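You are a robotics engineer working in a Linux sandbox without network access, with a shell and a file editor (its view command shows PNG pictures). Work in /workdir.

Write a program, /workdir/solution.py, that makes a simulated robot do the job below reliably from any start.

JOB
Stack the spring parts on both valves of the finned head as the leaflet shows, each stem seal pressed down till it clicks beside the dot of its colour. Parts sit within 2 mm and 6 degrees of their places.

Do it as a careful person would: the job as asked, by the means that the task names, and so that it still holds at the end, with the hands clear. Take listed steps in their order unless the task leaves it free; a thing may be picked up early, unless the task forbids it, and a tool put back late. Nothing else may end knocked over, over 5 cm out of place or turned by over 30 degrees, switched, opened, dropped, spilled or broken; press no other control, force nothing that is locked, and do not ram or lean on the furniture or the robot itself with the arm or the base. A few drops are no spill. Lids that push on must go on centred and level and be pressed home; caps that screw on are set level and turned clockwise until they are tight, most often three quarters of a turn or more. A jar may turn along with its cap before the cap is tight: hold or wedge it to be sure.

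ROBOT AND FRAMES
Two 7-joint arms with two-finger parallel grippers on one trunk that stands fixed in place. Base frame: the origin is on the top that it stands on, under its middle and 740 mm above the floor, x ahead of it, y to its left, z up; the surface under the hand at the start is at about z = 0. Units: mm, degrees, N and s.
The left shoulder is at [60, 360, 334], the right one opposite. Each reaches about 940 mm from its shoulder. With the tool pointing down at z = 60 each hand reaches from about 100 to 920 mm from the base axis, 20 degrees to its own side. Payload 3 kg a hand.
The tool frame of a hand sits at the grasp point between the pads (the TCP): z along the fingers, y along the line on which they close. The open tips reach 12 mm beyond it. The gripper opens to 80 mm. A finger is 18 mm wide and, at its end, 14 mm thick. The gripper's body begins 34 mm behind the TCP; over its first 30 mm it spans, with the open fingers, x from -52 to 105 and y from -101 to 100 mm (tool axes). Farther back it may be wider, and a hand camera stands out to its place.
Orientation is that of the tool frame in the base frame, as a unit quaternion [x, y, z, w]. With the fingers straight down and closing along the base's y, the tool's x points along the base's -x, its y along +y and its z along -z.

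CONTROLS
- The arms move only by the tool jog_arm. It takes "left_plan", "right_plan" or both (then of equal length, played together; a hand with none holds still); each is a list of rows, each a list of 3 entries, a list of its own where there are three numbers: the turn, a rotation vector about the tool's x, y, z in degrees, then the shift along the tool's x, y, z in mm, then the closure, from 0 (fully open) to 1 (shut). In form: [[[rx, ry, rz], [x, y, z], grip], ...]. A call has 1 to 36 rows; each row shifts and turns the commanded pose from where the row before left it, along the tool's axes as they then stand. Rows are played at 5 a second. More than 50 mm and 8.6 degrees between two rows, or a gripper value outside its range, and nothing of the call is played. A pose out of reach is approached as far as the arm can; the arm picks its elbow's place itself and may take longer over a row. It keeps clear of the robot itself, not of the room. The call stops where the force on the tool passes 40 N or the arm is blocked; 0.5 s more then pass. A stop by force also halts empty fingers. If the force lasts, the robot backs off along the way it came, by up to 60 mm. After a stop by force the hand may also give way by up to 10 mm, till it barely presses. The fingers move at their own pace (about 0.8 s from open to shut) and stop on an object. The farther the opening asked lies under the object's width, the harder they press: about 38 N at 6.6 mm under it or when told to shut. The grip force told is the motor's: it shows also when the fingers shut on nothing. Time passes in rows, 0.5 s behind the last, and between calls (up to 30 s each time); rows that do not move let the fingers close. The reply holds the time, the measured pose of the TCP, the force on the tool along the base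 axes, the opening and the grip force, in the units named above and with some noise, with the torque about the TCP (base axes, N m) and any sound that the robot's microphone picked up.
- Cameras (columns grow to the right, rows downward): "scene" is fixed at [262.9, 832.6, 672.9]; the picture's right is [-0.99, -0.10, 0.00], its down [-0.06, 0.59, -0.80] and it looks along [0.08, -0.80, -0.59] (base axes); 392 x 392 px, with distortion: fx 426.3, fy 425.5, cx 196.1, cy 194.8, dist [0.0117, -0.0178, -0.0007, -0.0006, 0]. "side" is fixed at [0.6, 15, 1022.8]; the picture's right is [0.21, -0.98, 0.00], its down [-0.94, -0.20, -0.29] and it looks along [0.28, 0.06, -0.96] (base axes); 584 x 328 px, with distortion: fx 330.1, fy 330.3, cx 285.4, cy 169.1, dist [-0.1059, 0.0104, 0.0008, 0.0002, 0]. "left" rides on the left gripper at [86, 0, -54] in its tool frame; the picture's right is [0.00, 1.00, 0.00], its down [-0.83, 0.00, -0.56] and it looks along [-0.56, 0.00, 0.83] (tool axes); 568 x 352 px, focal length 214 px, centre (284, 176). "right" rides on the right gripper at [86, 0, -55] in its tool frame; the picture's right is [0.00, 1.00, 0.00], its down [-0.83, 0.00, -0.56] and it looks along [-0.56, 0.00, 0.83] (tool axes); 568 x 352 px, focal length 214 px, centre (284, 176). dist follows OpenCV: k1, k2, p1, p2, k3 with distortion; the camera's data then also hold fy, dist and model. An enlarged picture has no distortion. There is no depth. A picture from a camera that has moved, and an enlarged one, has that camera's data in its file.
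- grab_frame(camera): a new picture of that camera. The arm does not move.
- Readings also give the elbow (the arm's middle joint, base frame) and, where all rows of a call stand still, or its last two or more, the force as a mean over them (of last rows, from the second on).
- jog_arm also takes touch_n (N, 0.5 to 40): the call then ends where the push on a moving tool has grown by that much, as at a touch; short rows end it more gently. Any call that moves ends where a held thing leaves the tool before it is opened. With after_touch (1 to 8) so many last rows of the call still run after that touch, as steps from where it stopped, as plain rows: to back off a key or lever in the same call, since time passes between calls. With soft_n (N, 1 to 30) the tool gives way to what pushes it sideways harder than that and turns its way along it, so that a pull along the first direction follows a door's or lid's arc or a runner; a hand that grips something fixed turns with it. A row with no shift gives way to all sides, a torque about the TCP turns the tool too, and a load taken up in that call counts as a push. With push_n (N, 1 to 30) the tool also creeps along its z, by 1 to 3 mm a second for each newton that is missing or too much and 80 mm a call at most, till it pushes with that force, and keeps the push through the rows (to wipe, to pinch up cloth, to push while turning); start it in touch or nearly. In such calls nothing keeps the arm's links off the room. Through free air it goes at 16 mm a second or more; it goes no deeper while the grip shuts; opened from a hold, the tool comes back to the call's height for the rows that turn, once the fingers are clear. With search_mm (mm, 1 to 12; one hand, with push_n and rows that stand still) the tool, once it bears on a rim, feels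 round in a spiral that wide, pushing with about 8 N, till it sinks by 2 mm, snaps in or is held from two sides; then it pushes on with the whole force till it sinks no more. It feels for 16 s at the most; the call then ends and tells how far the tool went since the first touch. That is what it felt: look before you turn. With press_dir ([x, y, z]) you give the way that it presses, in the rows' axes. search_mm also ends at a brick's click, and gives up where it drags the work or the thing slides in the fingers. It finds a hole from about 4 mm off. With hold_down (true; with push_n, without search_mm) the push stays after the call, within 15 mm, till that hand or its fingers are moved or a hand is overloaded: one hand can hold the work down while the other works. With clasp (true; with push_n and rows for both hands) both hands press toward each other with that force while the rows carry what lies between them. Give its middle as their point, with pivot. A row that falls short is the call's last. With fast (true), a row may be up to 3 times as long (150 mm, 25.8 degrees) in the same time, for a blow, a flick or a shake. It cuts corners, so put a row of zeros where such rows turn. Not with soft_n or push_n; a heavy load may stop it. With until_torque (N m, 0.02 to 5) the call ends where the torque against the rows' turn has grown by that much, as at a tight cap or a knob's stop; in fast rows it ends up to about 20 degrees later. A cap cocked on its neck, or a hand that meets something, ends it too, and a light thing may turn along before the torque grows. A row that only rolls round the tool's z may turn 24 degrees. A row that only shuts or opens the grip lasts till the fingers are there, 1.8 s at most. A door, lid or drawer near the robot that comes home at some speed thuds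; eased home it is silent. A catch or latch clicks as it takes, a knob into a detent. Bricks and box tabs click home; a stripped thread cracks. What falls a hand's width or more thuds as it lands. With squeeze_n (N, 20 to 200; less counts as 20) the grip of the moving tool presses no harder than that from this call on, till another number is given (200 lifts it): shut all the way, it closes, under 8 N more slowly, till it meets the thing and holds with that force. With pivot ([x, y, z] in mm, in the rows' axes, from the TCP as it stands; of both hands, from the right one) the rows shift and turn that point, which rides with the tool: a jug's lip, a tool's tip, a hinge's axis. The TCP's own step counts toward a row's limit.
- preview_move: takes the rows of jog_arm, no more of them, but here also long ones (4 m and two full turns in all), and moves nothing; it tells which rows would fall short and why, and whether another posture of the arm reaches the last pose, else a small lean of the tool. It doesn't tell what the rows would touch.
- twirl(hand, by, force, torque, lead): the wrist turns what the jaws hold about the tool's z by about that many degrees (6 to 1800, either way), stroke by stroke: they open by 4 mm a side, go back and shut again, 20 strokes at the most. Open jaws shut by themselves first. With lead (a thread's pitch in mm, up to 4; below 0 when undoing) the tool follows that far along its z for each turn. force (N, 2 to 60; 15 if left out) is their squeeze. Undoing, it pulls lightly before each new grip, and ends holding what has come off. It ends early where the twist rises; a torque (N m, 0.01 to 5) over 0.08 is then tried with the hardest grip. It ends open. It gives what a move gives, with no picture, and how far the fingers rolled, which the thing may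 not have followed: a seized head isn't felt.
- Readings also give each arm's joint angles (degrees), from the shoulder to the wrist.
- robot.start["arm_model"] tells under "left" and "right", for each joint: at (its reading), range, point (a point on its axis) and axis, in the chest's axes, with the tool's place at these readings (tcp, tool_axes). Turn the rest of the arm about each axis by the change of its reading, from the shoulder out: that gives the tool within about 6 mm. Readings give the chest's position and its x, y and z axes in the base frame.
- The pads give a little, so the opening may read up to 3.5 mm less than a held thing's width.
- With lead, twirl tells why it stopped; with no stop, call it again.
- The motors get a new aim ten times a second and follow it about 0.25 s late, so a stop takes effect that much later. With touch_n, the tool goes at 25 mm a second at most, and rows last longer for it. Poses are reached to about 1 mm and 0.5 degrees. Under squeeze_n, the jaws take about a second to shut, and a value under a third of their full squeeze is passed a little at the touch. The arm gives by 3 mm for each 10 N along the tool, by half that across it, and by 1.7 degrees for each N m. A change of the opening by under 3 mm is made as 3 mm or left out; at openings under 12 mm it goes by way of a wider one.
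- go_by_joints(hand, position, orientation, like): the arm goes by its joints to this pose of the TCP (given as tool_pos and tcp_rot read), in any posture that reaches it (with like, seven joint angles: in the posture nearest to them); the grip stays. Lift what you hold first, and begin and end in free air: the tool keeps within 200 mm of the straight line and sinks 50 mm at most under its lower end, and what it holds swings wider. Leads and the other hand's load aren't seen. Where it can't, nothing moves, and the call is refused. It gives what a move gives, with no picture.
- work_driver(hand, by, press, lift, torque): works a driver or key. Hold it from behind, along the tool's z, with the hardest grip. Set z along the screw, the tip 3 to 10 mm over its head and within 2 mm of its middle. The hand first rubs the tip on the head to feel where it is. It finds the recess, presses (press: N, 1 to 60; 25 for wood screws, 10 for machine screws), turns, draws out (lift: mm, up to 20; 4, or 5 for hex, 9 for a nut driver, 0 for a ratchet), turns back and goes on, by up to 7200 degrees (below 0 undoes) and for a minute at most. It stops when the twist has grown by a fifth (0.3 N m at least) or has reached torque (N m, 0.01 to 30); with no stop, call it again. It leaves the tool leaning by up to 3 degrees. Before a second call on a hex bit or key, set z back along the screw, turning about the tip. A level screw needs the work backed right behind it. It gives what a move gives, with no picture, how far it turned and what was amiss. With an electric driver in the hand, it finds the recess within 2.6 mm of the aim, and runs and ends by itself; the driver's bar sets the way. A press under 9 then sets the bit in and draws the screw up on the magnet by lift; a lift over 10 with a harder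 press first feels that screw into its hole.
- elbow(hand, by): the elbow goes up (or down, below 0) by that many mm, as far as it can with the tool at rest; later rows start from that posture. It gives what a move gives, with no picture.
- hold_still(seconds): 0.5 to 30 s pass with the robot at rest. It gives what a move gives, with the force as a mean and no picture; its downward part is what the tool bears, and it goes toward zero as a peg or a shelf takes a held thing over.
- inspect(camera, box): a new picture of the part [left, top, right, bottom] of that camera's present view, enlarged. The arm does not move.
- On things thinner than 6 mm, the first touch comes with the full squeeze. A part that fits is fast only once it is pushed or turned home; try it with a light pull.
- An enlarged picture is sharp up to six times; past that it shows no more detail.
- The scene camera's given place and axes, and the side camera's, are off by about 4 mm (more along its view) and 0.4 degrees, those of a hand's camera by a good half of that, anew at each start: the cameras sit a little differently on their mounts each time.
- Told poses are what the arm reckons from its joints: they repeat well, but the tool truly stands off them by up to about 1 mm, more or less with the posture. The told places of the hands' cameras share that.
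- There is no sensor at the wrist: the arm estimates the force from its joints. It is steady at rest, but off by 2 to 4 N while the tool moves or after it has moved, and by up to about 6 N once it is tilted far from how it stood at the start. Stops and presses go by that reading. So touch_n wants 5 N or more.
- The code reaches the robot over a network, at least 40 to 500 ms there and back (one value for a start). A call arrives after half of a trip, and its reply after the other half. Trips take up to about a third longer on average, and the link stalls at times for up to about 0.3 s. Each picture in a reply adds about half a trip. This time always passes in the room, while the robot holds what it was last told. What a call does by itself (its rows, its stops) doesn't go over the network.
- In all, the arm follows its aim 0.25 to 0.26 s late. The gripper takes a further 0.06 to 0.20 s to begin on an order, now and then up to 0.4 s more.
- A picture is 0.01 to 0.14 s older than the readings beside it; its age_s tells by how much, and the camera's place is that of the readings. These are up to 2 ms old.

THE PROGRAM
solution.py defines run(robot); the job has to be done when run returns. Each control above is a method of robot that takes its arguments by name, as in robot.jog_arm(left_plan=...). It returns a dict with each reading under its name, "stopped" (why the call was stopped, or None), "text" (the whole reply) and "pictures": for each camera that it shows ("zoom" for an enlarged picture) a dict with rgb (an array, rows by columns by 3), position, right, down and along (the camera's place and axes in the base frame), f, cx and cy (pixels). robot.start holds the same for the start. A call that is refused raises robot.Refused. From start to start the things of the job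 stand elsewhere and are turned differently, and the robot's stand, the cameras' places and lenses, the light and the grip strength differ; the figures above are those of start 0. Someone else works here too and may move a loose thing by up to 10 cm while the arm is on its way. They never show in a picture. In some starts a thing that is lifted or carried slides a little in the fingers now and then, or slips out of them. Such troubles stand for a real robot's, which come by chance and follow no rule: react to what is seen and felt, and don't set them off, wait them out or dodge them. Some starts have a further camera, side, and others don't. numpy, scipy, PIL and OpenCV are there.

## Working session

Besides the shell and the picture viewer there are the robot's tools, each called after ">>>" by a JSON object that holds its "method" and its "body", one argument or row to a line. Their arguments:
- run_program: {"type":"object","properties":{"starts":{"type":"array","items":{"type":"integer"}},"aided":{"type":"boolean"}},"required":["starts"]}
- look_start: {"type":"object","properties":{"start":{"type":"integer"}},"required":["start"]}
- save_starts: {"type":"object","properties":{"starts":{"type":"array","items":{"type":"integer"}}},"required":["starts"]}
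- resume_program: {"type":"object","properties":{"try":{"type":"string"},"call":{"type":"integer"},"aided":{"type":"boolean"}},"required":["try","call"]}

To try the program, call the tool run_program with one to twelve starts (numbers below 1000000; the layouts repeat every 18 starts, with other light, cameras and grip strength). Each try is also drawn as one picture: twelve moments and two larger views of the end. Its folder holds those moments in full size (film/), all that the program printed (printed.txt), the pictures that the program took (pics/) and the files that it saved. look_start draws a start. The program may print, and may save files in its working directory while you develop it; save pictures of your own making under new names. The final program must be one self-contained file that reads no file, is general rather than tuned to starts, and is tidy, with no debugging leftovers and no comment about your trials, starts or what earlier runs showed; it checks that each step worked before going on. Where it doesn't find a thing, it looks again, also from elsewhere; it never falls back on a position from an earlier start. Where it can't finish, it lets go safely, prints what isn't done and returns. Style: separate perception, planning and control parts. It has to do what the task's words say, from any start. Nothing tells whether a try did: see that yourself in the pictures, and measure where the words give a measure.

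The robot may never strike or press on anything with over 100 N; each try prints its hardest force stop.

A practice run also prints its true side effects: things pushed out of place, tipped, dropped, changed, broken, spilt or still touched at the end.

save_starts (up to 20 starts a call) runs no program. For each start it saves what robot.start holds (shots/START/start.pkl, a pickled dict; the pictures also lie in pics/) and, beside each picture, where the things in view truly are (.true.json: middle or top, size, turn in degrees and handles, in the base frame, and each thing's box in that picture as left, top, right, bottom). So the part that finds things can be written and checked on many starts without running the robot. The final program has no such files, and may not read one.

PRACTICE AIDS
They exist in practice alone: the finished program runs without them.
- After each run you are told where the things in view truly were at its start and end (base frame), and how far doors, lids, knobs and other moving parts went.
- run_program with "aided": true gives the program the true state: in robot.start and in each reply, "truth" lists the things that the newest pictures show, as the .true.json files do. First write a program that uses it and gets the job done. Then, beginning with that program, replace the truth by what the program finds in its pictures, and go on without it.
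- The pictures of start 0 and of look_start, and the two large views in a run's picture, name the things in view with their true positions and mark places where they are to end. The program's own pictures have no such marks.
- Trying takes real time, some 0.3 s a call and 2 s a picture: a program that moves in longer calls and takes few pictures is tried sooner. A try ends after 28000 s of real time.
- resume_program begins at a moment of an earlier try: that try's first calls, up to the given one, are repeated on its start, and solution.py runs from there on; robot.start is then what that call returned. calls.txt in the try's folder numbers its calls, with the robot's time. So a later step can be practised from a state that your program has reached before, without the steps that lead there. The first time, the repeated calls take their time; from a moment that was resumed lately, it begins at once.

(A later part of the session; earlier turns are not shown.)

```bash
cd /workdir; cat src/c_fit.py
```

```text
# ======================================================================================
# Perception
# ======================================================================================

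def sample(image, uv, how=cv2.INTER_LINEAR):
    uv = np.atleast_2d(uv).astype(np.float32)
    grid = uv if uv.ndim == 3 else uv[:, None]
    values = cv2.remap(image, grid[..., 0], grid[..., 1], how, borderMode=cv2.BORDER_REPLICATE)
    return values if uv.ndim == 3 else values[:, 0]


def told_camera(picture):
    axes = np.array([picture["right"], picture["down"], picture["along"]], float).T
    left, _, right = np.linalg.svd(axes)
    return Pose(picture["position"], left @ right)


class View:
    """A hand camera's picture, with the pose of the camera."""

    def __init__(self, picture, correction, screens=()):
        self.rgb = np.asarray(picture["rgb"], np.float32)
        self.f = float(picture["f"])
        self.centre = vec(picture["cx"], picture["cy"]) - 0.5
        self.told = told_camera(picture)
        self.camera = self.told @ correction
        self.screens = list(screens)            # (shape, pose) of things that hide others

    def project(self, points):
        q = (np.asarray(points, float) - self.camera.p) @ self.camera.R
        return self.centre + self.f * q[..., :2] / np.maximum(q[..., 2:], 1e-3)

    def rays(self, uv):
        xy = (np.asarray(uv, float) - self.centre) / self.f
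        return np.concatenate([xy, np.ones_like(xy[..., :1])], -1) @ self.camera.R.T

    def on_level(self, uv, z):
        """Where the rays of these pixels meet the height z."""
        rays = self.rays(uv)
        return self.camera.p + rays * (z - self.camera.p[2]) / np.minimum(rays[..., 2:], -1e-3)

    def depth(self, points):
        return (points - self.camera.p) @ self.camera.axis

    def scale(self, point):
        """Pixels per mm at this point."""
        return self.f / max(self.depth(point), 1.0)

    def pull(self, points, directions):
        """How fast the points' pixels go along these picture directions as the points move."""
        slant = -np.sum(directions * (self.project(points) - self.centre), 1, keepdims=True)
        return np.hstack([self.f * directions, slant]) @ self.camera.R.T / self.depth(points)[:, None]

    def shows(self, uv, margin=3):
        size = self.rgb.shape[1::-1]
        return np.all((uv > margin) & (uv < np.subtract(size, margin + 1)), axis=-1)

    @cached_property
    def smooth(self):
        return cv2.GaussianBlur(self.rgb, (0, 0), 0.7)

    @cached_property
    def edge_field(self):
        """Per pixel, the edge's normal as a doubled angle; its length nears 1 at clear edges."""
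        gx, gy = (cv2.Sobel(self.smooth, cv2.CV_32F, *d, scale=1 / 8) for d in ((1, 0), (0, 1)))
        xx, yy, xy = (gx * gx).sum(2), (gy * gy).sum(2), (gx * gy).sum(2)
        size = np.sqrt(xx + yy) + 1e-3
        return np.dstack([xx - yy, 2 * xy]) / (size * (size + 8))[..., None]

    @cached_property
    def colours(self):
        """Per pixel, the logarithms of red over green, of green over blue and of the lightness."""
        r, g, b = np.log(self.rgb + 12).transpose(2, 0, 1)
        return np.dstack([r - g, g - b, g - np.log(140, dtype=np.float32)])


def hidden(points, eye, screens):
    """Which points lie behind one of the screens, a list of (shape, pose), for this eye."""
    covered = np.zeros(len(points), bool)
    for shape, pose in screens:
        into = pose.inv()
        start = into @ points
        ray = unit(into @ eye - start)
        nearest = -np.sum(start * ray, 1)
        half = np.sqrt(np.maximum(shape.extent ** 2 - np.sum(start ** 2, 1) + nearest ** 2, 0))
        near, far = np.maximum(nearest - half, 0.3), nearest + half
        ask = np.flatnonzero((half > 0) & (far > near) & ~covered)
        steps = near[ask, None] + (far - near)[ask, None] * np.linspace(0, 1, 40) ** 1.3
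        covered[ask] = shape.inside(start[ask, None] + steps[..., None] * ray[ask, None]).any(1)
    return covered


def visible_edges(shape, pose, view):
    """The model's edge points that the view should show, their pixels and their normals there."""
    points, tangents = shape.edges(pose.inv() @ view.camera.p, pose.R[2])
    points, tangents = pose @ points, tangents @ pose.R.T
    uv = view.project(points)
    keep = view.shows(uv) & ~hidden(points, view.camera.p, [(shape, pose)] + view.screens)
    along = unit(view.project(points + 0.1 * tangents) - uv)
    return points[keep], uv[keep], along[keep, ::-1] * (1, -1)


def snap(view, uv, normals, reach):
    """The signed distance to the best edge within reach along each normal, and its weight."""
    step, span = 0.25, 3
    s = np.arange(-reach - (span + 1) * step, reach + (span + 1.5) * step, step)
    profile = sample(view.smooth, uv[:, None] + s[None, :, None] * normals[:, None], cv2.INTER_CUBIC)
    slope = np.linalg.norm(profile[:, 2 * span:] - profile[:, :-2 * span], axis=2) / (2 * span * step)
    before, here, after = slope[:, :-2], slope[:, 1:-1], slope[:, 2:]
    s = s[span + 1:-span - 1]
    peaks = np.where((here >= before) & (here > after), here, 0)
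    k, best = np.arange(len(uv)), (np.sqrt(peaks) / (1 + (s / reach) ** 2)).argmax(1)
    a, b, c = before[k, best], here[k, best], after[k, best]
    offset = s[best] + step * np.clip(0.5 * (a - c) / np.minimum(a - 2 * b + c, -1e-6), -1, 1)
    return offset, peaks[k, best] ** 2 / (peaks[k, best] ** 2 + 6.0 ** 2)


def leeway(shift, turns, axes=np.eye(3)):
    """The covariance of a pose that may be off by these shifts and turns along the given axes."""
    both = np.kron(np.eye(2), axes)
    return both @ np.diag(np.square(np.concatenate([np.broadcast_to(shift, 3), np.broadcast_to(turns, 3)]))) @ both.T


def refine(shape, pose, views, guess, doubt):
    """Move the model till its edges lie on the pictures' edges.

    Doubt is the guess's leeway; the model may also spin about its own axis.
    """
    stiffness = np.linalg.inv(doubt + leeway(0, (0, 0, 15), guess.R))
    for reach in (3.5, 3, 2.5, 2, 1.5, 1.5):
        rows, gaps, trust = [np.zeros((0, 6))], [[]], [[]]
        for view in views:
            points, uv, normals = visible_edges(shape, pose, view)
            if len(points):
                offset, weight = snap(view, uv, normals, reach)
                pull = view.pull(points, normals)
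                rows.append(np.hstack([pull, np.radians(np.cross(points - pose.p, pull))]))
                gaps.append(offset)
                trust.append(weight)
        rows, gaps, trust = np.concatenate(rows), np.concatenate(gaps), np.concatenate(trust)
        drift = np.concatenate([pose.p - guess.p, rotvec(pose.R @ guess.R.T)])
        step = np.zeros(6)
        for _ in range(5):
            weight = 0.3 * trust / (1 + ((gaps - rows @ step) / (0.5 * reach)) ** 2) ** 2
            step = np.linalg.solve(rows.T * weight @ rows + stiffness, rows.T * weight @ gaps - stiffness @ drift)
        pose = pose.shifted(step[:3]).turned(step[3:])
    return pose


def support(shape, pose, view):
    """For each of the model's visible edge points, from 0 to 1: how clearly the picture has it, too."""
    _, uv, normals = visible_edges(shape, pose, view)
    if len(uv) < 25:
        return np.zeros(25)
    slack = max(1.0, 0.2 * view.scale(pose.p))
    offset, weight = snap(view, uv, normals, 1.5 * slack)
    field = sample(view.edge_field, uv + offset[:, None] * normals)
    aligned = np.sum(unit(field) * doubled(normals), 1)
    return weight * np.clip(aligned, 0, 1) ** 2 * np.exp(-(offset / slack) ** 2 / 2)


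def agreement(shape, pose, *views):
    return float(np.mean([support(shape, pose, view).mean() for view in views]))


def doubled(normals):
    return np.stack([normals[:, 0] ** 2 - normals[:, 1] ** 2, 2 * normals[:, 0] * normals[:, 1]], 1)


@dataclass
class Fit:
    pose: Pose
    score: float


def best_of(fits, count):
    return sorted(fits, key=lambda fit: -fit.score)[:count]


def slide(shape, guesses, view, reach, doubt, sharpness=2.5):
    """For each guess, the best fit within reach mm in the picture, blurred to that many pixels per mm."""
    scale = view.scale(guesses[0].p)
    shrink = min(1.0, sharpness / scale)
    margin = int(reach * scale * shrink) + 1
    field = cv2.resize(view.edge_field, None, fx=shrink, fy=shrink, interpolation=cv2.INTER_AREA)
    field = np.pad(cv2.GaussianBlur(field, (0, 0), 0.7), [(margin, margin + 2)] * 2 + [(0, 0)])
    fits = []
    for guess in guesses:
        _, uv, normals = visible_edges(shape, guess, view)
        if len(uv) < 25:
            fits.append(Fit(guess, 0.0))
            continue
        cells = np.rint((uv + 0.5) * shrink - 0.5).astype(int)
        (left, top), (right, bottom) = cells.min(0), cells.max(0) + 1
        pattern = np.zeros((bottom - top, right - left, 2), np.float32)
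        np.add.at(pattern, (cells[:, 1] - top, cells[:, 0] - left), doubled(normals) / len(uv))
        scores = cv2.matchTemplate(field[top:bottom + 2 * margin, left:right + 2 * margin], pattern, cv2.TM_CCORR)
        _, score, _, best = cv2.minMaxLoc(scores)
        pull, spread = view.pull(np.tile(guess.p, (2, 1)), np.eye(2)), doubt[:3, :3]
        shift = spread @ pull.T @ np.linalg.solve(pull @ spread @ pull.T, (vec(*best) - margin) / shrink)
        fits.append(Fit(guess.shifted(shift), score))
    return fits


def locate(shape, guesses, view, reach, doubt, tries=4):
    """The best fit of the model near any of the guesses."""
    rough = sorted(zip(slide(shape, guesses, view, reach, doubt), guesses), key=lambda pair: -pair[0].score)
    poses = [refine(shape, fit.pose, [view], guess, doubt) for fit, guess in rough[:tries]]
    return best_of([Fit(pose, agreement(shape, pose, view)) for pose in poses], 1)[0]


def triangulate(shape, guesses, views, reach, sharpness):
    """For each guess, the fit where its matches in two views meet."""
    eyes = np.array([view.camera.p for view in views])
    fits = []
    for pair in zip(*[slide(shape, guesses, view, reach, leeway(1, 1), sharpness) for view in views]):
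        rays = unit(np.array([fit.pose.p for fit in pair]) - eyes)
        lengths = np.linalg.lstsq(rays.T * (1, -1), eyes[1] - eyes[0], rcond=None)[0]
        ends = eyes + rays * lengths[:, None]
        score = np.mean([fit.score for fit in pair]) / (1 + (norm(ends[1] - ends[0]) * sharpness / 6) ** 2)
        fits.append(Fit(Pose(ends.mean(0), pair[0].pose.R), score))
    return fits


def attitudes(shape):
    """Orientations all round, close enough together that one of them looks like the thing."""
    return [turn(Z * direction) @ turn(Y * tilt) @ turn(Z * spin)
            for tilt in range(0, 91 if shape.reversible else 181, 15)
            for direction in np.linspace(0, 360, 1 + int(24 * np.sin(np.radians(tilt))), endpoint=False)
            for spin in shape.spins[::6]]


def pin_down(shape, spot, views):
    """The best fit, in two views, of a part that lies near the spot in any attitude."""
    fits = triangulate(shape, [Pose(spot, R) for R in attitudes(shape)], views, 18, 1.3)
    for count, angle, reach, sharpness in ((14, 7, 3, 1.8), (6, 4, 2, 2.5), (4, 2, 2, 2.5)):
        turns = [turn(vec(x, y, 0) * angle) for x, y in product((0, -1, 1), repeat=2)]
        fits = [best_of(triangulate(shape, [Pose(fit.pose.p, fit.pose.R @ R) for R in turns], views, reach, sharpness), 1)[0]
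                for fit in best_of(fits, count)]
    starts = [fit for rough in best_of(fits, 3)
              for fit in best_of(triangulate(shape, spun(shape, rough.pose), views, 6, 2.5), 2)]
    pose = max((refine(shape, fit.pose, views, fit.pose, leeway(2, 6)) for fit in starts),
               key=lambda pose: agreement(shape, pose, *views))
    pose = pose if shape.reversible else right_side_up(shape, pose, views)
    return Fit(pose, agreement(shape, pose, *views))


def right_side_up(shape, pose, views):
    """The pose, or the pose turned over. A plain face fits either side, so it counts which explains more."""
    over = pose.flipped().shifted(pose.axis * shape.wall.sum())
    return max(pose, refine(shape, over, views, over, leeway(2, 6)),
               key=lambda pose: sum(np.sum(support(shape, pose, view) - 0.3) for view in views))


def spun(shape, pose):
    """The pose, turned about its own axis in all the ways in which the shape looks different."""
    return [pose.turned(pose.axis * spin) for spin in shape.spins]


def tint_of(kind, pose, view):
    """How well the colour on the model's visible faces suits the kind."""
    points = pose @ kind.shape.skin(pose.inv() @ view.camera.p)
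    uv = view.project(points)
    keep = view.shows(uv) & ~hidden(points, view.camera.p, [(kind.shape, pose)] + view.screens)
    return float(np.percentile(kind.tint(*sample(view.colours, uv[keep]).T), 60)) if keep.any() else -np.inf


def recognised(kind, fit, views, least):
    """The fit's pose, or None if its edges or its colour don't suit a part of this kind."""
    tint = max(tint_of(kind, fit.pose, view) for view in views)
    return fit.pose if fit.score > least and tint > kind.least_tint else None


def settled(shape, pose):
    """The pose, but right end up if both ends are alike, and level if it is nearly so."""
    if shape.reversible and pose.lean > 90:
        pose = pose.flipped()
    level = Z * np.sign(pose.axis[2])
    return Pose(pose.p, swing(pose.axis, level) @ pose.R) if angle_between(pose.axis, level) < 5 else pose


class Map:
    """A picture's colours laid out on a level plane, in cells of CELL mm."""

    CELL = 2.0
    XS, YS = np.arange(60, 660, CELL), np.arange(-520, 520, CELL)

    def __init__(self, view, z):
        x, y = np.meshgrid(self.XS, self.YS, indexing="ij")
        self.view, self.points = view, np.dstack([x, y, np.full_like(x, z)])
        uv = view.project(self.points)
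        self.seen = view.shows(uv)
        self.colours = sample(view.colours, uv).transpose(2, 0, 1)

    def spots(self, tint, radius, leaflet, count):
        """The places, in front of the leaflet, that suit the tint better than all around them does."""
        suit = np.maximum(tint(*self.colours), 0).astype(np.float32)
        blurred = cv2.GaussianBlur(suit, (0, 0), 0.45 * radius / self.CELL)
        reach = int((1.6 * radius + 6) / self.CELL)
        ring = cv2.circle(np.zeros((2 * reach + 1,) * 2, np.uint8), (reach, reach), reach, 1)
        contrast = blurred - cv2.dilate(blurred, ring)
        peaks = (contrast == cv2.dilate(contrast, np.ones_like(ring))) & (contrast > 0.015) & self.seen
        peaks &= ~on_leaflet(self.view, self.points, leaflet)
        order = np.argsort(-contrast[peaks])[:count]
        return self.points[peaks][order], contrast[peaks][order]


def on_leaflet(view, points, leaflet):
    """Which points are in line with the leaflet, whose drawings look like the parts."""
    eye, rays = leaflet.inv() @ view.camera.p, (points - view.camera.p) @ leaflet.R
    normal = np.cross(LEAFLET_TOP, Y)
    hits = eye - rays * ((eye @ normal) / np.minimum(rays @ normal, -1e-6))[..., None]
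    return (hits[..., 2] > -3) & (np.abs(hits[..., 1]) < LEAFLET_WIDTH / 2 + 8) & (rays @ normal < 0)


def on_head(view, points, head):
    """Which points are in line with the head."""
    levels = [head.inv() @ view.on_level(view.project(points), z) for z in (points[:, 2:], DECK_Z - 8)]
    return np.any([np.all(np.abs(q[:, :2]) < (68, 53), 1) for q in levels], 0)


def likely_spots(view, kind, head, leaflet, known):
    """Where the colours hint at a part of this kind, on the table or on the head, other than the known ones."""
    spots, _ = Map(view, kind.stock_z).spots(kind.tint, kind.shape.radius, leaflet, 9)
    raised = view.on_level(view.project(spots), DECK_Z + kind.shape.height / 2)
    spots = np.where(on_head(view, spots, head)[:, None], raised, spots)
    return [spot for spot in spots if all(norm(np.cross(place - spot, unit(spot - view.camera.p))) > kind.shape.radius
                                          for place in known)]


def find_leaflet(view):
    """The leaflet's front foot: a straight step, as long as it is wide, from the table's colour to white."""
    plan = Map(view, 0.0)
    warmth = plan.colours[0] + plan.colours[1]
    white = np.clip(1 - 2 * warmth / np.median(warmth[plan.seen]), -1, 1).astype(np.float32)
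    white *= plan.seen & (plan.colours[2] > -0.5)
    x, y = np.meshgrid(*[np.arange(-260, 261, Map.CELL)] * 2, indexing="ij")
    best = Fit(None, 0.45)
    for angle in np.arange(-45, 46, 1.5):
        frame = turn(Z * angle)
        back, along = x * frame[0, 0] + y * frame[1, 0], np.abs(x * frame[0, 1] + y * frame[1, 1])
        behind, within = (back > 0) & (back < 8), along < LEAFLET_WIDTH / 2
        paper = behind & within
        table = (back < 0) & (back > -8) & within | behind & ~within & (along < LEAFLET_WIDTH / 2 + 45)
        pattern = (paper / paper.sum() - table / table.sum()).astype(np.float32) / 2
        _, score, _, (col, row) = cv2.minMaxLoc(cv2.filter2D(white, -1, pattern, borderType=cv2.BORDER_CONSTANT))
        if score > best.score:
            best = Fit(Pose(plan.points[row, col], frame), score)
    return best.pose


def head_guesses(view, leaflet):
    """Poses of the head from pairs of a red and a green spot that lie as far apart as its dots."""
    plan = Map(view, DECK_Z)
    spots = [zip(*plan.spots(SEALS[colour].tint, 5.3, leaflet, 12)) for colour in ("red", "green")]
    pairs = []
    for (red, a), (green, b) in product(*spots):
        misfit = abs(norm(red - green) - norm(DOTS["red"] - DOTS["green"]))
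        if misfit < 6:
            frame = turn(Z * bearing(red - green))
            middle = (red + green) / 2 - frame @ (DOTS["red"] + DOTS["green"]) / 2
            pairs.append((min(a, b) / (1 + (misfit / 4) ** 2), Pose(middle, frame)))
    return [pose for _, pose in sorted(pairs, key=lambda pair: -pair[0])]


def fit_head(view, guess, reach, height_doubt):
    guesses = [guess.turned(Z * angle) for angle in np.arange(-0.6 * reach, 0.6 * reach + 0.1, 1.5)]
    fit = locate(HEAD, guesses, view, reach, leeway((20, 20, height_doubt), 0.01), tries=2)
    return fit.pose if fit.score > 0.45 else None


def tray_guesses(tray, parts):
    """Poses of the tray that have parts on pegs of their kinds; first those that have the most."""
    seats = [(part.pose.p * (1, 1, 0), slot) for part in parts for slot, kinds in tray.slots
             if part.kind in kinds and part.pose.lean < 5]
    guesses = []
    for (a, slot_a), (b, slot_b) in combinations(seats, 2):
        if norm(a - b) > 40 and abs(norm(a - b) - norm(slot_a - slot_b)) < 3:
            frame = turn(Z * (bearing(b - a) - bearing(slot_b - slot_a)))
            guesses.append(Pose((a + b - frame @ (slot_a + slot_b)) / 2, frame))
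    return sorted(guesses, key=lambda pose: sum(min(norm(pose @ slot - place), 5) for place, slot in seats))


def calibrate(sightings):
    """Where a hand's camera truly sits, from sightings (view, head) of the head standing still.

    Gives the correction to the told camera pose, and how far in mm the sightings still disagree.
    """
    dots = np.array(list(DOTS.values()))
    seen = [(view, view.project(head @ dots), view.scale(head.p)) for view, head in sightings]

    def misfits(x):
        correction, head = Pose(x[:3], turn(x[3:6])), Pose((x[6], x[7], DECK_Z), turn(Z * x[8]))
        gaps = []
        for view, uv, scale in seen:
            q = (view.told @ correction).inv() @ (head @ dots)
            gaps.append((view.centre + view.f * q[:, :2] / q[:, 2:] - uv).ravel() / scale)
        return np.concatenate(gaps)

    head = sightings[-1][1]
    start = vec(0, 0, 0, 0, 0, 0, head.p[0], head.p[1], bearing(head.R[:, 0]))
    x = least_squares(lambda x: np.concatenate([misfits(x) / 0.12, x[:3] / 2.5, x[3:6] / 0.25]), start).x
    return Pose(x[:3], turn(x[3:6])), float(np.sqrt(np.mean(misfits(x) ** 2)))
```

```bash
cd /workdir; cat src/d_plan.py src/e_arm.py
```

```text
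# ======================================================================================
# Planning
# ======================================================================================

DOWN = np.diag([-1.0, 1.0, -1.0])               # fingers down, camera toward the robot
YAWS = np.arange(-30, 211, 15)                  # of the right hand; the left one's are mirrored
PALM = 34.0                                     # how far behind the TCP the hand's body begins
ASIDE = (0, 6, -6, 12, -12, 17, -17)            # how far off the pads' middle a part may be held
MOST_PITCH = 28                                 # of a hand that sets a part down


def grid(xs, ys, zs):
    return np.array(list(product(xs, ys, zs)), float)


def spread(low, high, step):
    return np.linspace(low, high, int(np.ceil((high - low) / step)) + 1)


def hull(shape):
    """Points on the cylinder round a part."""
    return np.concatenate([circle(shape.radius, z * Z, 16)[0] for z in spread(-shape.height / 2, shape.height / 2, 8)])


MAST_POINTS = np.concatenate([grid(spread(0, 82, 12), spread(-24, 24, 12), spread(0, 102, 15))]
                             + [circle(42 if z < 70 else 24, z * Z, 16)[0] for z in spread(0, 600, 15)])
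HEAD_POINTS = np.concatenate([grid(spread(-75, 75, 10), spread(-60, 60, 10), [-40, -24, -8]),
                              grid(spread(-58, 58, 10), spread(-38, 38, 10), [0])]
                             + [circle(3.5, valve + z * Z, 6)[0] for valve in VALVES.values()
                                for z in spread(0, STEM_TOP, 8)])
LEAFLET_POINTS = np.array([t * LEAFLET_TOP + y * Y for t in spread(0, 1, 0.04)
                           for y in spread(-LEAFLET_WIDTH / 2 - 8, LEAFLET_WIDTH / 2 + 8, 12)])


@dataclass(eq=False)
class Part:
    kind: Kind
    pose: Pose

    def carried(self, frame):
        return Part(self.kind, frame @ self.pose)


class Scene:
    """What is known of the things on the table. Stacked parts are kept in the head's frame."""

    def __init__(self):
        self.leaflet = self.head = None
        self.trays = {}                         # the pose of each
        self.loose, self.stacked = [], []
        self.handled = {}                       # for each kind that was reached for, where such a part was last
        self.tried = []                         # the tool's poses in the grasps of this step

    def of_kind(self, kind):
        """The loose parts of this kind, the nearest to the head first."""
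        return sorted((part for part in self.loose if part.kind is kind),
                      key=lambda part: norm(part.pose.p - self.head.p))

    def parts(self, but=None):
        return [part for part in self.loose if part is not but] + [part.carried(self.head) for part in self.stacked]

    def screens(self, but=None):
        return [(part.kind.shape, part.pose) for part in self.parts(but)] + [(HEAD, self.head)] * bool(self.head)

    def obstacles(self, but=None):
        """Points on all things but the trays."""
        fixed = [(Pose(), MAST_POINTS), (self.head, HEAD_POINTS), (self.leaflet, LEAFLET_POINTS)]
        return np.concatenate([pose @ points for pose, points in fixed if pose]
                              + [part.pose @ hull(part.kind.shape) for part in self.parts(but)])

    def tray_points(self):
        return np.concatenate([np.zeros((0, 3))] + [pose @ tray.points() for tray, pose in self.trays.items()])

    def ground(self, points):
        """The height of the table or the tray's floor under each point."""
        height = np.zeros(len(points))
        for tray, pose in self.trays.items():
            height[np.all(np.abs((pose.inv() @ points)[:, :2]) < tray.HALF, 1)] = tray.FLOOR
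        return height

    def on_valve(self, colour, height):
        return self.head @ (VALVES[colour] + height * Z)

    def is_home(self, part, colour):
        off = part.pose.p - self.on_valve(colour, part.kind.place)
        return norm(off[:2]) < 1.8 and abs(off[2]) < part.kind.slack and part.pose.lean < 5.5


def tool_pose(point, yaw, pitch=0.0):
    """With a positive pitch, the camera's side of the hand is the higher one."""
    return Pose(point, turn(Z * yaw) @ DOWN @ turn(Y * pitch))


def at_height(pose, z):
    return pose.shifted(Z * (z - pose.p[2]))


def tilt_of(tool):
    """The rotation vector that takes the fingers from straight down to where they point."""
    return rotvec(swing(-Z, tool.axis))


def yaw_of(tool, side):
    """The tool's yaw, in the range that this side's wrist turns through."""
    closing = turn(-tilt_of(tool)) @ tool.R[:, 1]
    return wrapped(bearing(closing) - 90 - 90 * side) + 90 * side


def hand_shape(opening, held=None):
    boxes = HAND_BODY + finger_boxes(opening)
    if held:
        points = held.pose @ hull(held.kind.shape)
        boxes.append(tuple(zip(points.min(0), points.max(0))))
    return Boxes(boxes)


def hang(shape, tool):
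    """How far the shape reaches down under the TCP."""
    return -float((shape.corners @ tool.R[2]).min())


def clearance(shape, tools, obstacles, enough=25.0):
    """The least gap between the obstacles and the shape at any of these poses."""
    low, high = shape.corners.min(0) - enough, shape.corners.max(0) + enough
    least = enough
    for tool in tools:
        points = tool.inv() @ obstacles
        least = shape.distance(points[np.all((points > low) & (points < high), 1)]).min(initial=least)
    return least


def path(start, stops, side, step, turn_step=8.0):
    """Poses in small steps through the stops, turning the way that the wrist allows."""
    poses = []
    for a, b in zip([start] + stops, stops):
        yaws = vec(yaw_of(a, side), yaw_of(b, side))
        tilts = np.array([tilt_of(a), tilt_of(b)])
        angle = abs(yaws[1] - yaws[0]) + norm(tilts[1] - tilts[0])
        count = int(np.ceil(max(norm(b.p - a.p) / step, angle / turn_step) - 1e-6))
        for t in np.arange(1, count + 1) / max(count, 1):
            mix = vec(1 - t, t)
            poses.append(tool_pose(mix @ (a.p, b.p), mix @ yaws).turned(mix @ tilts))
    return poses


def ways(start, goal, side, shape, obstacles):
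    """Clear ways from start to goal, the simplest first: up, across over all loose things, and down.

    Beside the other arm's shoulder there is no room to rise or to turn, so some ways rise and sink
    on a slant, and some turn the hand over the middle of the table.
    """
    margin = min(8.0, clearance(shape, [start, goal], obstacles) - 2.0)
    over = DECK_Z + STEM_TOP + 10 + max(hang(shape, start), hang(shape, goal))
    slants = [(0, 80) if pose.p[2] < over - 15 else (0,) for pose in (start, goal)]
    for middle, leave, arrive in product((None, over + 60, 340), *slants):
        up, down = (at_height(pose.shifted(X * slant), max(pose.p[2], over))
                    for pose, slant in ((start, leave), (goal, arrive)))
        turning = [Pose((280, 0, middle), pose.R) for pose in (start, goal) if middle]
        stops = [up, *turning, down, goal]
        if clearance(shape, path(start, stops, side, 15, 6), obstacles, 12) >= margin:
            yield stops


def place_costs(scene, side):
    """For each yaw, how far the camera is from the side of the head that has the dots."""
    best = bearing(scene.head.R[:, 1])
    return {side * yaw: abs(wrapped(side * yaw - best)) for yaw in YAWS}


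def slant(held):
    """How far the held part is turned from upright in a hand that points down."""
    return 180 - held.pose.lean


def bite(held):
    """The length of the part's wall that lies between the pads."""
    wall = held.pose @ np.outer(np.arange(*held.kind.shape.wall, 0.25), Z)
    deepest = TIP - 3 * held.pose.axis[0] ** 2
    return 0.25 * np.sum((np.abs(wall[:, 0]) < PAD - 0.5) & (wall[:, 2] < deepest) & (wall[:, 2] > -7))


def finger_reach(held):
    """How far up the held part, from its middle, the fingers reach."""
    axis = held.pose.axis
    return PAD * abs(axis[0]) + TIP * max(axis[2], 0) - held.pose.p @ axis


def is_stackable(held):
    return slant(held) < 17


def is_passable(held):
    """Whether the other hand can take the part from this one the right way up."""
    lying = abs(slant(held) - 90) < 13 and held.pose.axis[0] < 0 and not held.kind.shape.is_flat
    return (lying or slant(held) > 160) and finger_reach(held) < held.kind.share + 0.3


def resting_slant(held):
    """How the held part can be left on the table: upright (0), else lying (90) or upside down (180)."""
    shape = held.kind.shape
    if slant(held) < MOST_PITCH + 0.75 * bearing((shape.height / 2, shape.radius)):
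        return 0
    return 90 if slant(held) < 135 and not shape.is_flat else 180


def detour(held):
    """The cost of what has to be done before a part that is held like this can be stacked."""
    if is_stackable(held):
        return 20 * slant(held)
    if is_passable(held):
        return 1100 + 20 * min(abs(slant(held) - 90), 180 - slant(held))
    return 2200 if resting_slant(held) else 700 + 10 * slant(held)


@dataclass
class Grasp:
    tool: Pose
    opening: float
    held: Part                                  # in the tool's frame

    @property
    def lead_in(self):
        """The stops from where the camera has a last look at the part."""
        near = self.tool.shifted(-15 * self.tool.axis)
        return [near.shifted(Z * 30), near, self.tool]


def grip_attitudes(pose, side):
    """Orientations of the tool that have the pads on opposite sides of the part's wall."""
    for yaw in side * YAWS:
        level = tool_pose(pose.p, yaw).R
        askew = level[:, 1] @ pose.axis
        closing = unit(level[:, 1] - askew * pose.axis)
        if abs(askew) < 0.14 + 0.2 * pose.axis[2] ** 2:
            for pitch in (0, 8, -8, 16, -16, 24, -24, 32):
                yield swing(level[:, 1], closing) @ level @ turn(Y * pitch)


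def holds(kind, attitude):
    """The ways to hold a part that is turned like this in the hand, each with a cost."""
    if kind.shape.reversible and attitude[2, 2] + 0.25 * np.sign(attitude[0, 2]) > 0:
        attitude = attitude * (1, -1, -1)
    for back in (0, 2, -2, 4, -4, 7):
        centred = Part(kind, Pose(Z * (kind.hold * abs(attitude[2, 2]) + back), attitude))
        to_share = centred.pose.axis * (finger_reach(centred) - kind.share)
        for cost, shift in [(1, to_share)] * (slant(centred) > 75) + [(40 * abs(x), X * x) for x in ASIDE]:
            held = centred.carried(Pose(shift))
            if bite(held) >= kind.bite:
                yield detour(held) + 60 * abs(back) + cost, held


def grasp_of(scene, part, R, held, travel):
    """The grasp with the tool turned like R and the part held like that, or as deep as the ground allows."""
    opening = 2 * (part.kind.shape.radius + travel)
    corners = Pose(part.pose.p - R @ held.pose.p, R) @ hand_shape(opening).corners
    held = held.carried(Pose(Z * max((scene.ground(corners) - 0.5 - corners[:, 2]).max() / -R[2, 2], 0)))
    return Grasp(Pose(part.pose.p - R @ held.pose.p, R), opening, held)


def crowding(grasp, groups, side):
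    """A cost for how near the hand comes to each group of obstacles; infinite if it would touch one."""
    tools = path(grasp.tool, grasp.lead_in[1::-1], side, 15) + [grasp.tool]
    shutting = Boxes(finger_boxes(grasp.opening, grasp.opening / 2 - grasp.held.kind.shape.radius - 1.5))
    gaps = [min(clearance(hand_shape(grasp.opening), tools, points, 12),
                clearance(shutting, [grasp.tool], points, 12) + 1) for points in groups]
    return sum(300 / (gap + 0.5) for gap in gaps) if min(gaps) > 0.3 else np.inf


def grasps(scene, part, side):
    """Grasps of the part where it lies, the best first. Those that have failed cost more."""
    groups = [points[np.linalg.norm(points - part.pose.p, axis=1) < 330]
              for points in (scene.obstacles(but=part), scene.tray_points())]
    costs = place_costs(scene, side)
    options = []
    for number, R in enumerate(grip_attitudes(part.pose, side)):
        tool = Pose(part.pose.p, R)
        failures = sum(norm(old.p - tool.p) < 25 and abs(old.R[:, 1] @ R[:, 1]) > 0.95 for old in scene.tried)
        effort = abs(yaw_of(tool, side) - min(costs, key=costs.get)) + 5 * norm(tilt_of(tool)) + 150 * failures
        options += [(effort + cost + tight, number, R, held, travel) for cost, held in holds(part.kind, R.T @ part.pose.R)
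                    for travel, tight in ((6, 0), (3, 120), (2, 300))]
    best = {}
    for cost, number, R, held, travel in sorted(options, key=lambda option: option[0]):
        least = best[number][0] if number in best else np.inf
        if cost + 50 < least and len(best) < 40:
            grasp = grasp_of(scene, part, R, held, travel)
            cost += crowding(grasp, groups, side) if bite(grasp.held) >= part.kind.bite else np.inf
            if cost < least:
                best[number] = cost, grasp
    return [grasp for _, grasp in sorted(best.values(), key=lambda option: option[0])]


def holding_like(held, point, attitude, axis):
    """The tool pose near that attitude that has the held part's middle at the point, and along the axis."""
    R = swing(attitude @ held.pose.axis, axis) @ attitude
    return Pose(point - R @ held.pose.p, R)


def holding_at(held, point, yaw):
    return holding_like(held, point, tool_pose(point, yaw).R, Z)


def hover_height(kind):
    return STEM_TOP + 12 + kind.shape.height / 2


def release_height(held):
    """How deep over the deck the hand can take the part: the palm has to stay over the stem."""
    return max(held.kind.release, STEM_TOP + 2 - PALM - held.pose.p[2])


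def place_yaws(scene, held, colour, side):
    """Yaws at which the hand can take the held part down the valve, the best first."""
    shape = hand_shape(2 * held.kind.shape.radius + 6)
    obstacles = scene.obstacles()
    beside = np.linalg.norm((obstacles - scene.on_valve(colour, 0))[:, :2], axis=1) > 17
    heights = spread(release_height(held), hover_height(held.kind), 15)
    options = []
    for yaw, cost in place_costs(scene, side).items():
        tools = [holding_at(held, scene.on_valve(colour, height), yaw) for height in heights]
        raised = obstacles[beside & (obstacles[:, 2] > DECK_Z + 1)]
        gap = clearance(shape, tools, raised, 8)
        if gap > 1.5:
            options.append((cost + 12 * (8 - gap), yaw))
    return [yaw for _, yaw in sorted(options)]


def resting_places(scene, held, side):
    """Tool poses that have the held part on a free patch of the table, the best first."""
    obstacles = np.concatenate([scene.obstacles(), scene.tray_points()])
    spots = grid(spread(200, 440, 20), spread(-400, 400, 20), [0])
    needed = np.where(obstacles[:, 2] < 22, 45, 115)
    room = np.array([(np.linalg.norm((obstacles - spot)[:, :2], axis=1) - needed).min() for spot in spots])
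    costs = np.linalg.norm(spots - (320, 100 * side, 0), axis=1) - 12 * np.minimum(room, 15)
    pitch = np.sign(held.pose.axis[0]) * np.clip(slant(held) - resting_slant(held), -MOST_PITCH, MOST_PITCH)
    shape = hand_shape(2 * held.kind.shape.radius + 8)
    points = np.concatenate([shape.corners, held.pose @ hull(held.kind.shape)])
    for spot, yaw in product(spots[np.argsort(costs)[:40:4]], (0, 180 * side)):
        tool = tool_pose(spot, yaw, pitch)
        tool = tool.shifted(-Z * (tool @ points)[:, 2].min())
        if clearance(shape, [tool, tool.shifted(Z * 25)], obstacles) > 6:
            yield tool


def meetings(held, side):
    """Poses of this hand and of the other one at which the other can take the held part upright."""
    lying = slant(held) < 135
    lean, yaws = (45, {1: 90, -1: 90}) if lying else (90, {1: -25, -1: 65})
    for point in (vec(340, 0, 260), vec(320, 0, 300), vec(380, 0, 380)):
        give, take = (tool_pose(point, s * yaws[s]).turned(X * s * lean) for s in (side, -side))
        yield holding_like(held, point, give.R, -take.axis), take.shifted(-take.axis * held.kind.take)


def survey_poses():
    """Where the hand looks over the table from: first all of it, then its parts from nearer."""
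    return [tool_pose((290, 0, 360), 0, 14)] + [tool_pose((x, y, 320), 0, 14) for x, y in
                                                ((300, 170), (300, -170), (380, 0), (250, 0))]


def close_up_poses(spot, side):
    """Poses over the spot that show what lies there from several sides."""
    return [tool_pose((spot[0], spot[1], max(135, spot[2] + 90)), side * yaw) for yaw in (180, 135, 90, 45, 0, -30, 210)]


def calibration_poses(scene, side):
    """Groups of poses over the head. One of each group shows it from another side or height."""
    def group(height, yaws):
        return [tool_pose(scene.head.p + (x, 0, height), side * yaw) for yaw in yaws for x in (0, 35, -35)]
    first, middle, last = (0, 20, 40, 60), (100, 80, 120), (175, 155, 195, 135)
    return [group(260, first), group(260, last), group(105, last), group(105, middle), group(105, first)]

# ======================================================================================
# Control
# ======================================================================================

class Mishap(Exception):
    """Something didn't go as planned; a new look may mend it."""


class Arm:
    """One arm with its gripper and its camera."""

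    GIVE = 0.3                                  # mm for each N along the tool

    def __init__(self, robot, name):
        self.robot, self.name = robot, name
        self.side = 1 if name == "right" else -1
        self.heard = ""                         # the sounds since this was last cleared
        self.read(robot.start)
        self.aim = self.pose                    # the pose that it was last told
        self.opening = FULL_OPENING             # the opening that it was last told
        self.mount = self.pose.inv() @ told_camera(robot.start["pictures"][name])
        self.correction = None                  # of the camera's told pose, once it is calibrated
        self.held = None                        # the part in the fingers, in the tool's frame

    def read(self, reply):
        self.pose = Pose(reply[f"{self.name}_tool_pos"], Rotation.from_quat(reply[f"{self.name}_tcp_rot"]).as_matrix())
        self.width = reply[f"{self.name}_grip_width"]
        self.heard += str(reply.get("heard") or "")

    @property
    def shape(self):
        return hand_shape(self.width, self.held)

    def plan(self, poses):
        steps = [a.inv() @ b for a, b in zip([self.aim] + poses, poses)]
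        closure = 1 - self.opening / FULL_OPENING
        return {f"{self.name}_plan": [[rotvec(step.R).tolist(), step.p.tolist(), closure] for step in steps]}

    def play(self, poses, **options):
        """Play the poses, up to a stop. Gives the last reply."""
        poses = poses or [self.aim]
        for first in range(0, len(poses), 36):
            chunk = poses[first:first + 36]
            reply = self.robot.jog_arm(**self.plan(chunk), **options)
            self.read(reply)
            self.aim = self.pose if reply["stopped"] else chunk[-1]
            if reply["stopped"]:
                break
        if self.held and not self.grips(self.held.kind):
            lost, self.held = self.held, None
            raise Mishap(f"the {lost.kind.name} slipped out of the fingers")
        return reply

    def grips(self, kind):
        return -4.5 < self.width - 2 * kind.shape.radius < 1.5

    def move(self, *stops, **options):
        """Go through the stops. Tells whether it got there."""
        reply = self.play(path(self.aim, list(stops), self.side, 25 if self.held else 45), **options)
        off = norm(self.pose.p - stops[-1].p)
        if off > 3 and not reply["stopped"]:
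            self.settle()
        return off < 8 and not reply["stopped"]

    def go(self, *stops, **options):
        if not self.move(*stops, **options):
            raise Mishap(f"the {self.name} hand was stopped on its way")

    def way_to(self, goal, obstacles, then=(), opening=None):
        """A clear way to the goal that the arm can follow, and go on from through further stops."""
        shape = hand_shape(opening, self.held) if opening else self.shape
        for way in ways(self.aim, goal, self.side, shape, obstacles):
            poses = path(self.aim, way + list(then), self.side, 70, 25) or [self.aim]
            verdict = self.robot.preview_move(**self.plan(poses[::-1][::len(poses) // 37 + 1][::-1]))["text"]
            if "every row is in reach" in verdict:
                return way
            if "no clear posture" in verdict:
                break
        return None

    def follow(self, way):
        """Follow a way; where it goes down among the things, by feel."""
        high = [stop.p[2] > DECK_Z + STEM_TOP + 10 for stop in way]
        last = max(np.flatnonzero(high), default=-1)
        if last >= 0:
            self.go(*way[:last + 1])
        if way[last + 1:]:
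            self.go(*way[last + 1:], touch_n=9)

    def travel(self, goal, obstacles, then=(), opening=None):
        """Go to the goal and come to rest there, if there is a way. Tells whether there was."""
        way = self.way_to(goal, obstacles, then, opening)
        if way:
            self.opening = opening or self.opening
            self.follow(way)
            self.settle()
        return bool(way)

    def settle(self):
        """Let the arm come to rest. Further moves count from where it truly is."""
        self.read(self.robot.hold_still(seconds=0.6))
        self.aim = self.pose

    def push(self, force, seconds, **options):
        """Push straight down with that force."""
        reply = self.play([self.aim] * int(5 * seconds), push_n=force, press_dir=(-self.aim.R[2]).tolist(), **options)
        self.aim = self.pose.shifted(-Z * self.GIVE * max(reply[f"{self.name}_contact_force"][2], 0))
        return reply

    def set_jaws(self, opening):
        self.opening = min(opening, FULL_OPENING)
        self.play([self.aim] * 2)

    def grip(self, part):
        """Shut the fingers on the part; they centre it and square it between them."""
        opening = self.opening
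        self.set_jaws(0)
        self.settle()
        if not self.grips(part.kind):
            self.set_jaws(opening)
            raise Mishap(f"the fingers missed the {part.kind.name}")
        pose = self.pose.inv() @ part.pose
        self.held = Part(part.kind, Pose(pose.p * (1, 0, 1), swing(pose.axis, unit(pose.axis * (1, 0, 1))) @ pose.R))

    def feel_way(self, *stops):
        """Go gently through the stops; a touch just short of the last one will do."""
        self.move(*stops, touch_n=8)
        if norm(self.pose.p - stops[-1].p) > 3:
            raise Mishap(f"the {self.name} hand met something")

    def let_go(self):
        self.held = None
        self.set_jaws(self.width + 8)

    def view(self, picture, screens):
        hand = [(Boxes(finger_boxes(self.width)), self.pose)]
        return View(picture, self.correction or Pose(), hand + screens)

    def look(self):
        return self.view(self.robot.grab_frame(camera=self.name)["pictures"][self.name], [])

    def zoom(self, point, radius, screens):
        """An enlarged view of what lies within the radius of the point, or None if it is out of sight."""
        whole = self.robot.start["pictures"][self.name]
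        size = vec(*np.shape(whole["rgb"])[1::-1])
        q = (self.pose @ self.mount).inv() @ point
        middle = vec(whole["cx"], whole["cy"]) + whole["f"] * q[:2] / max(q[2], 1.0)
        if np.any(middle < 0) or np.any(middle > size):
            return None
        half = size / 2 * np.clip(2 * radius * whole["f"] * norm(q) / q[2] ** 2 / size[1], 1 / 6, 1)
        middle = np.clip(middle, half, size - half)
        reply = self.robot.inspect(camera=self.name, box=[*(middle - half), *(middle + half)])
        return self.view(reply["pictures"]["zoom"], screens)
```

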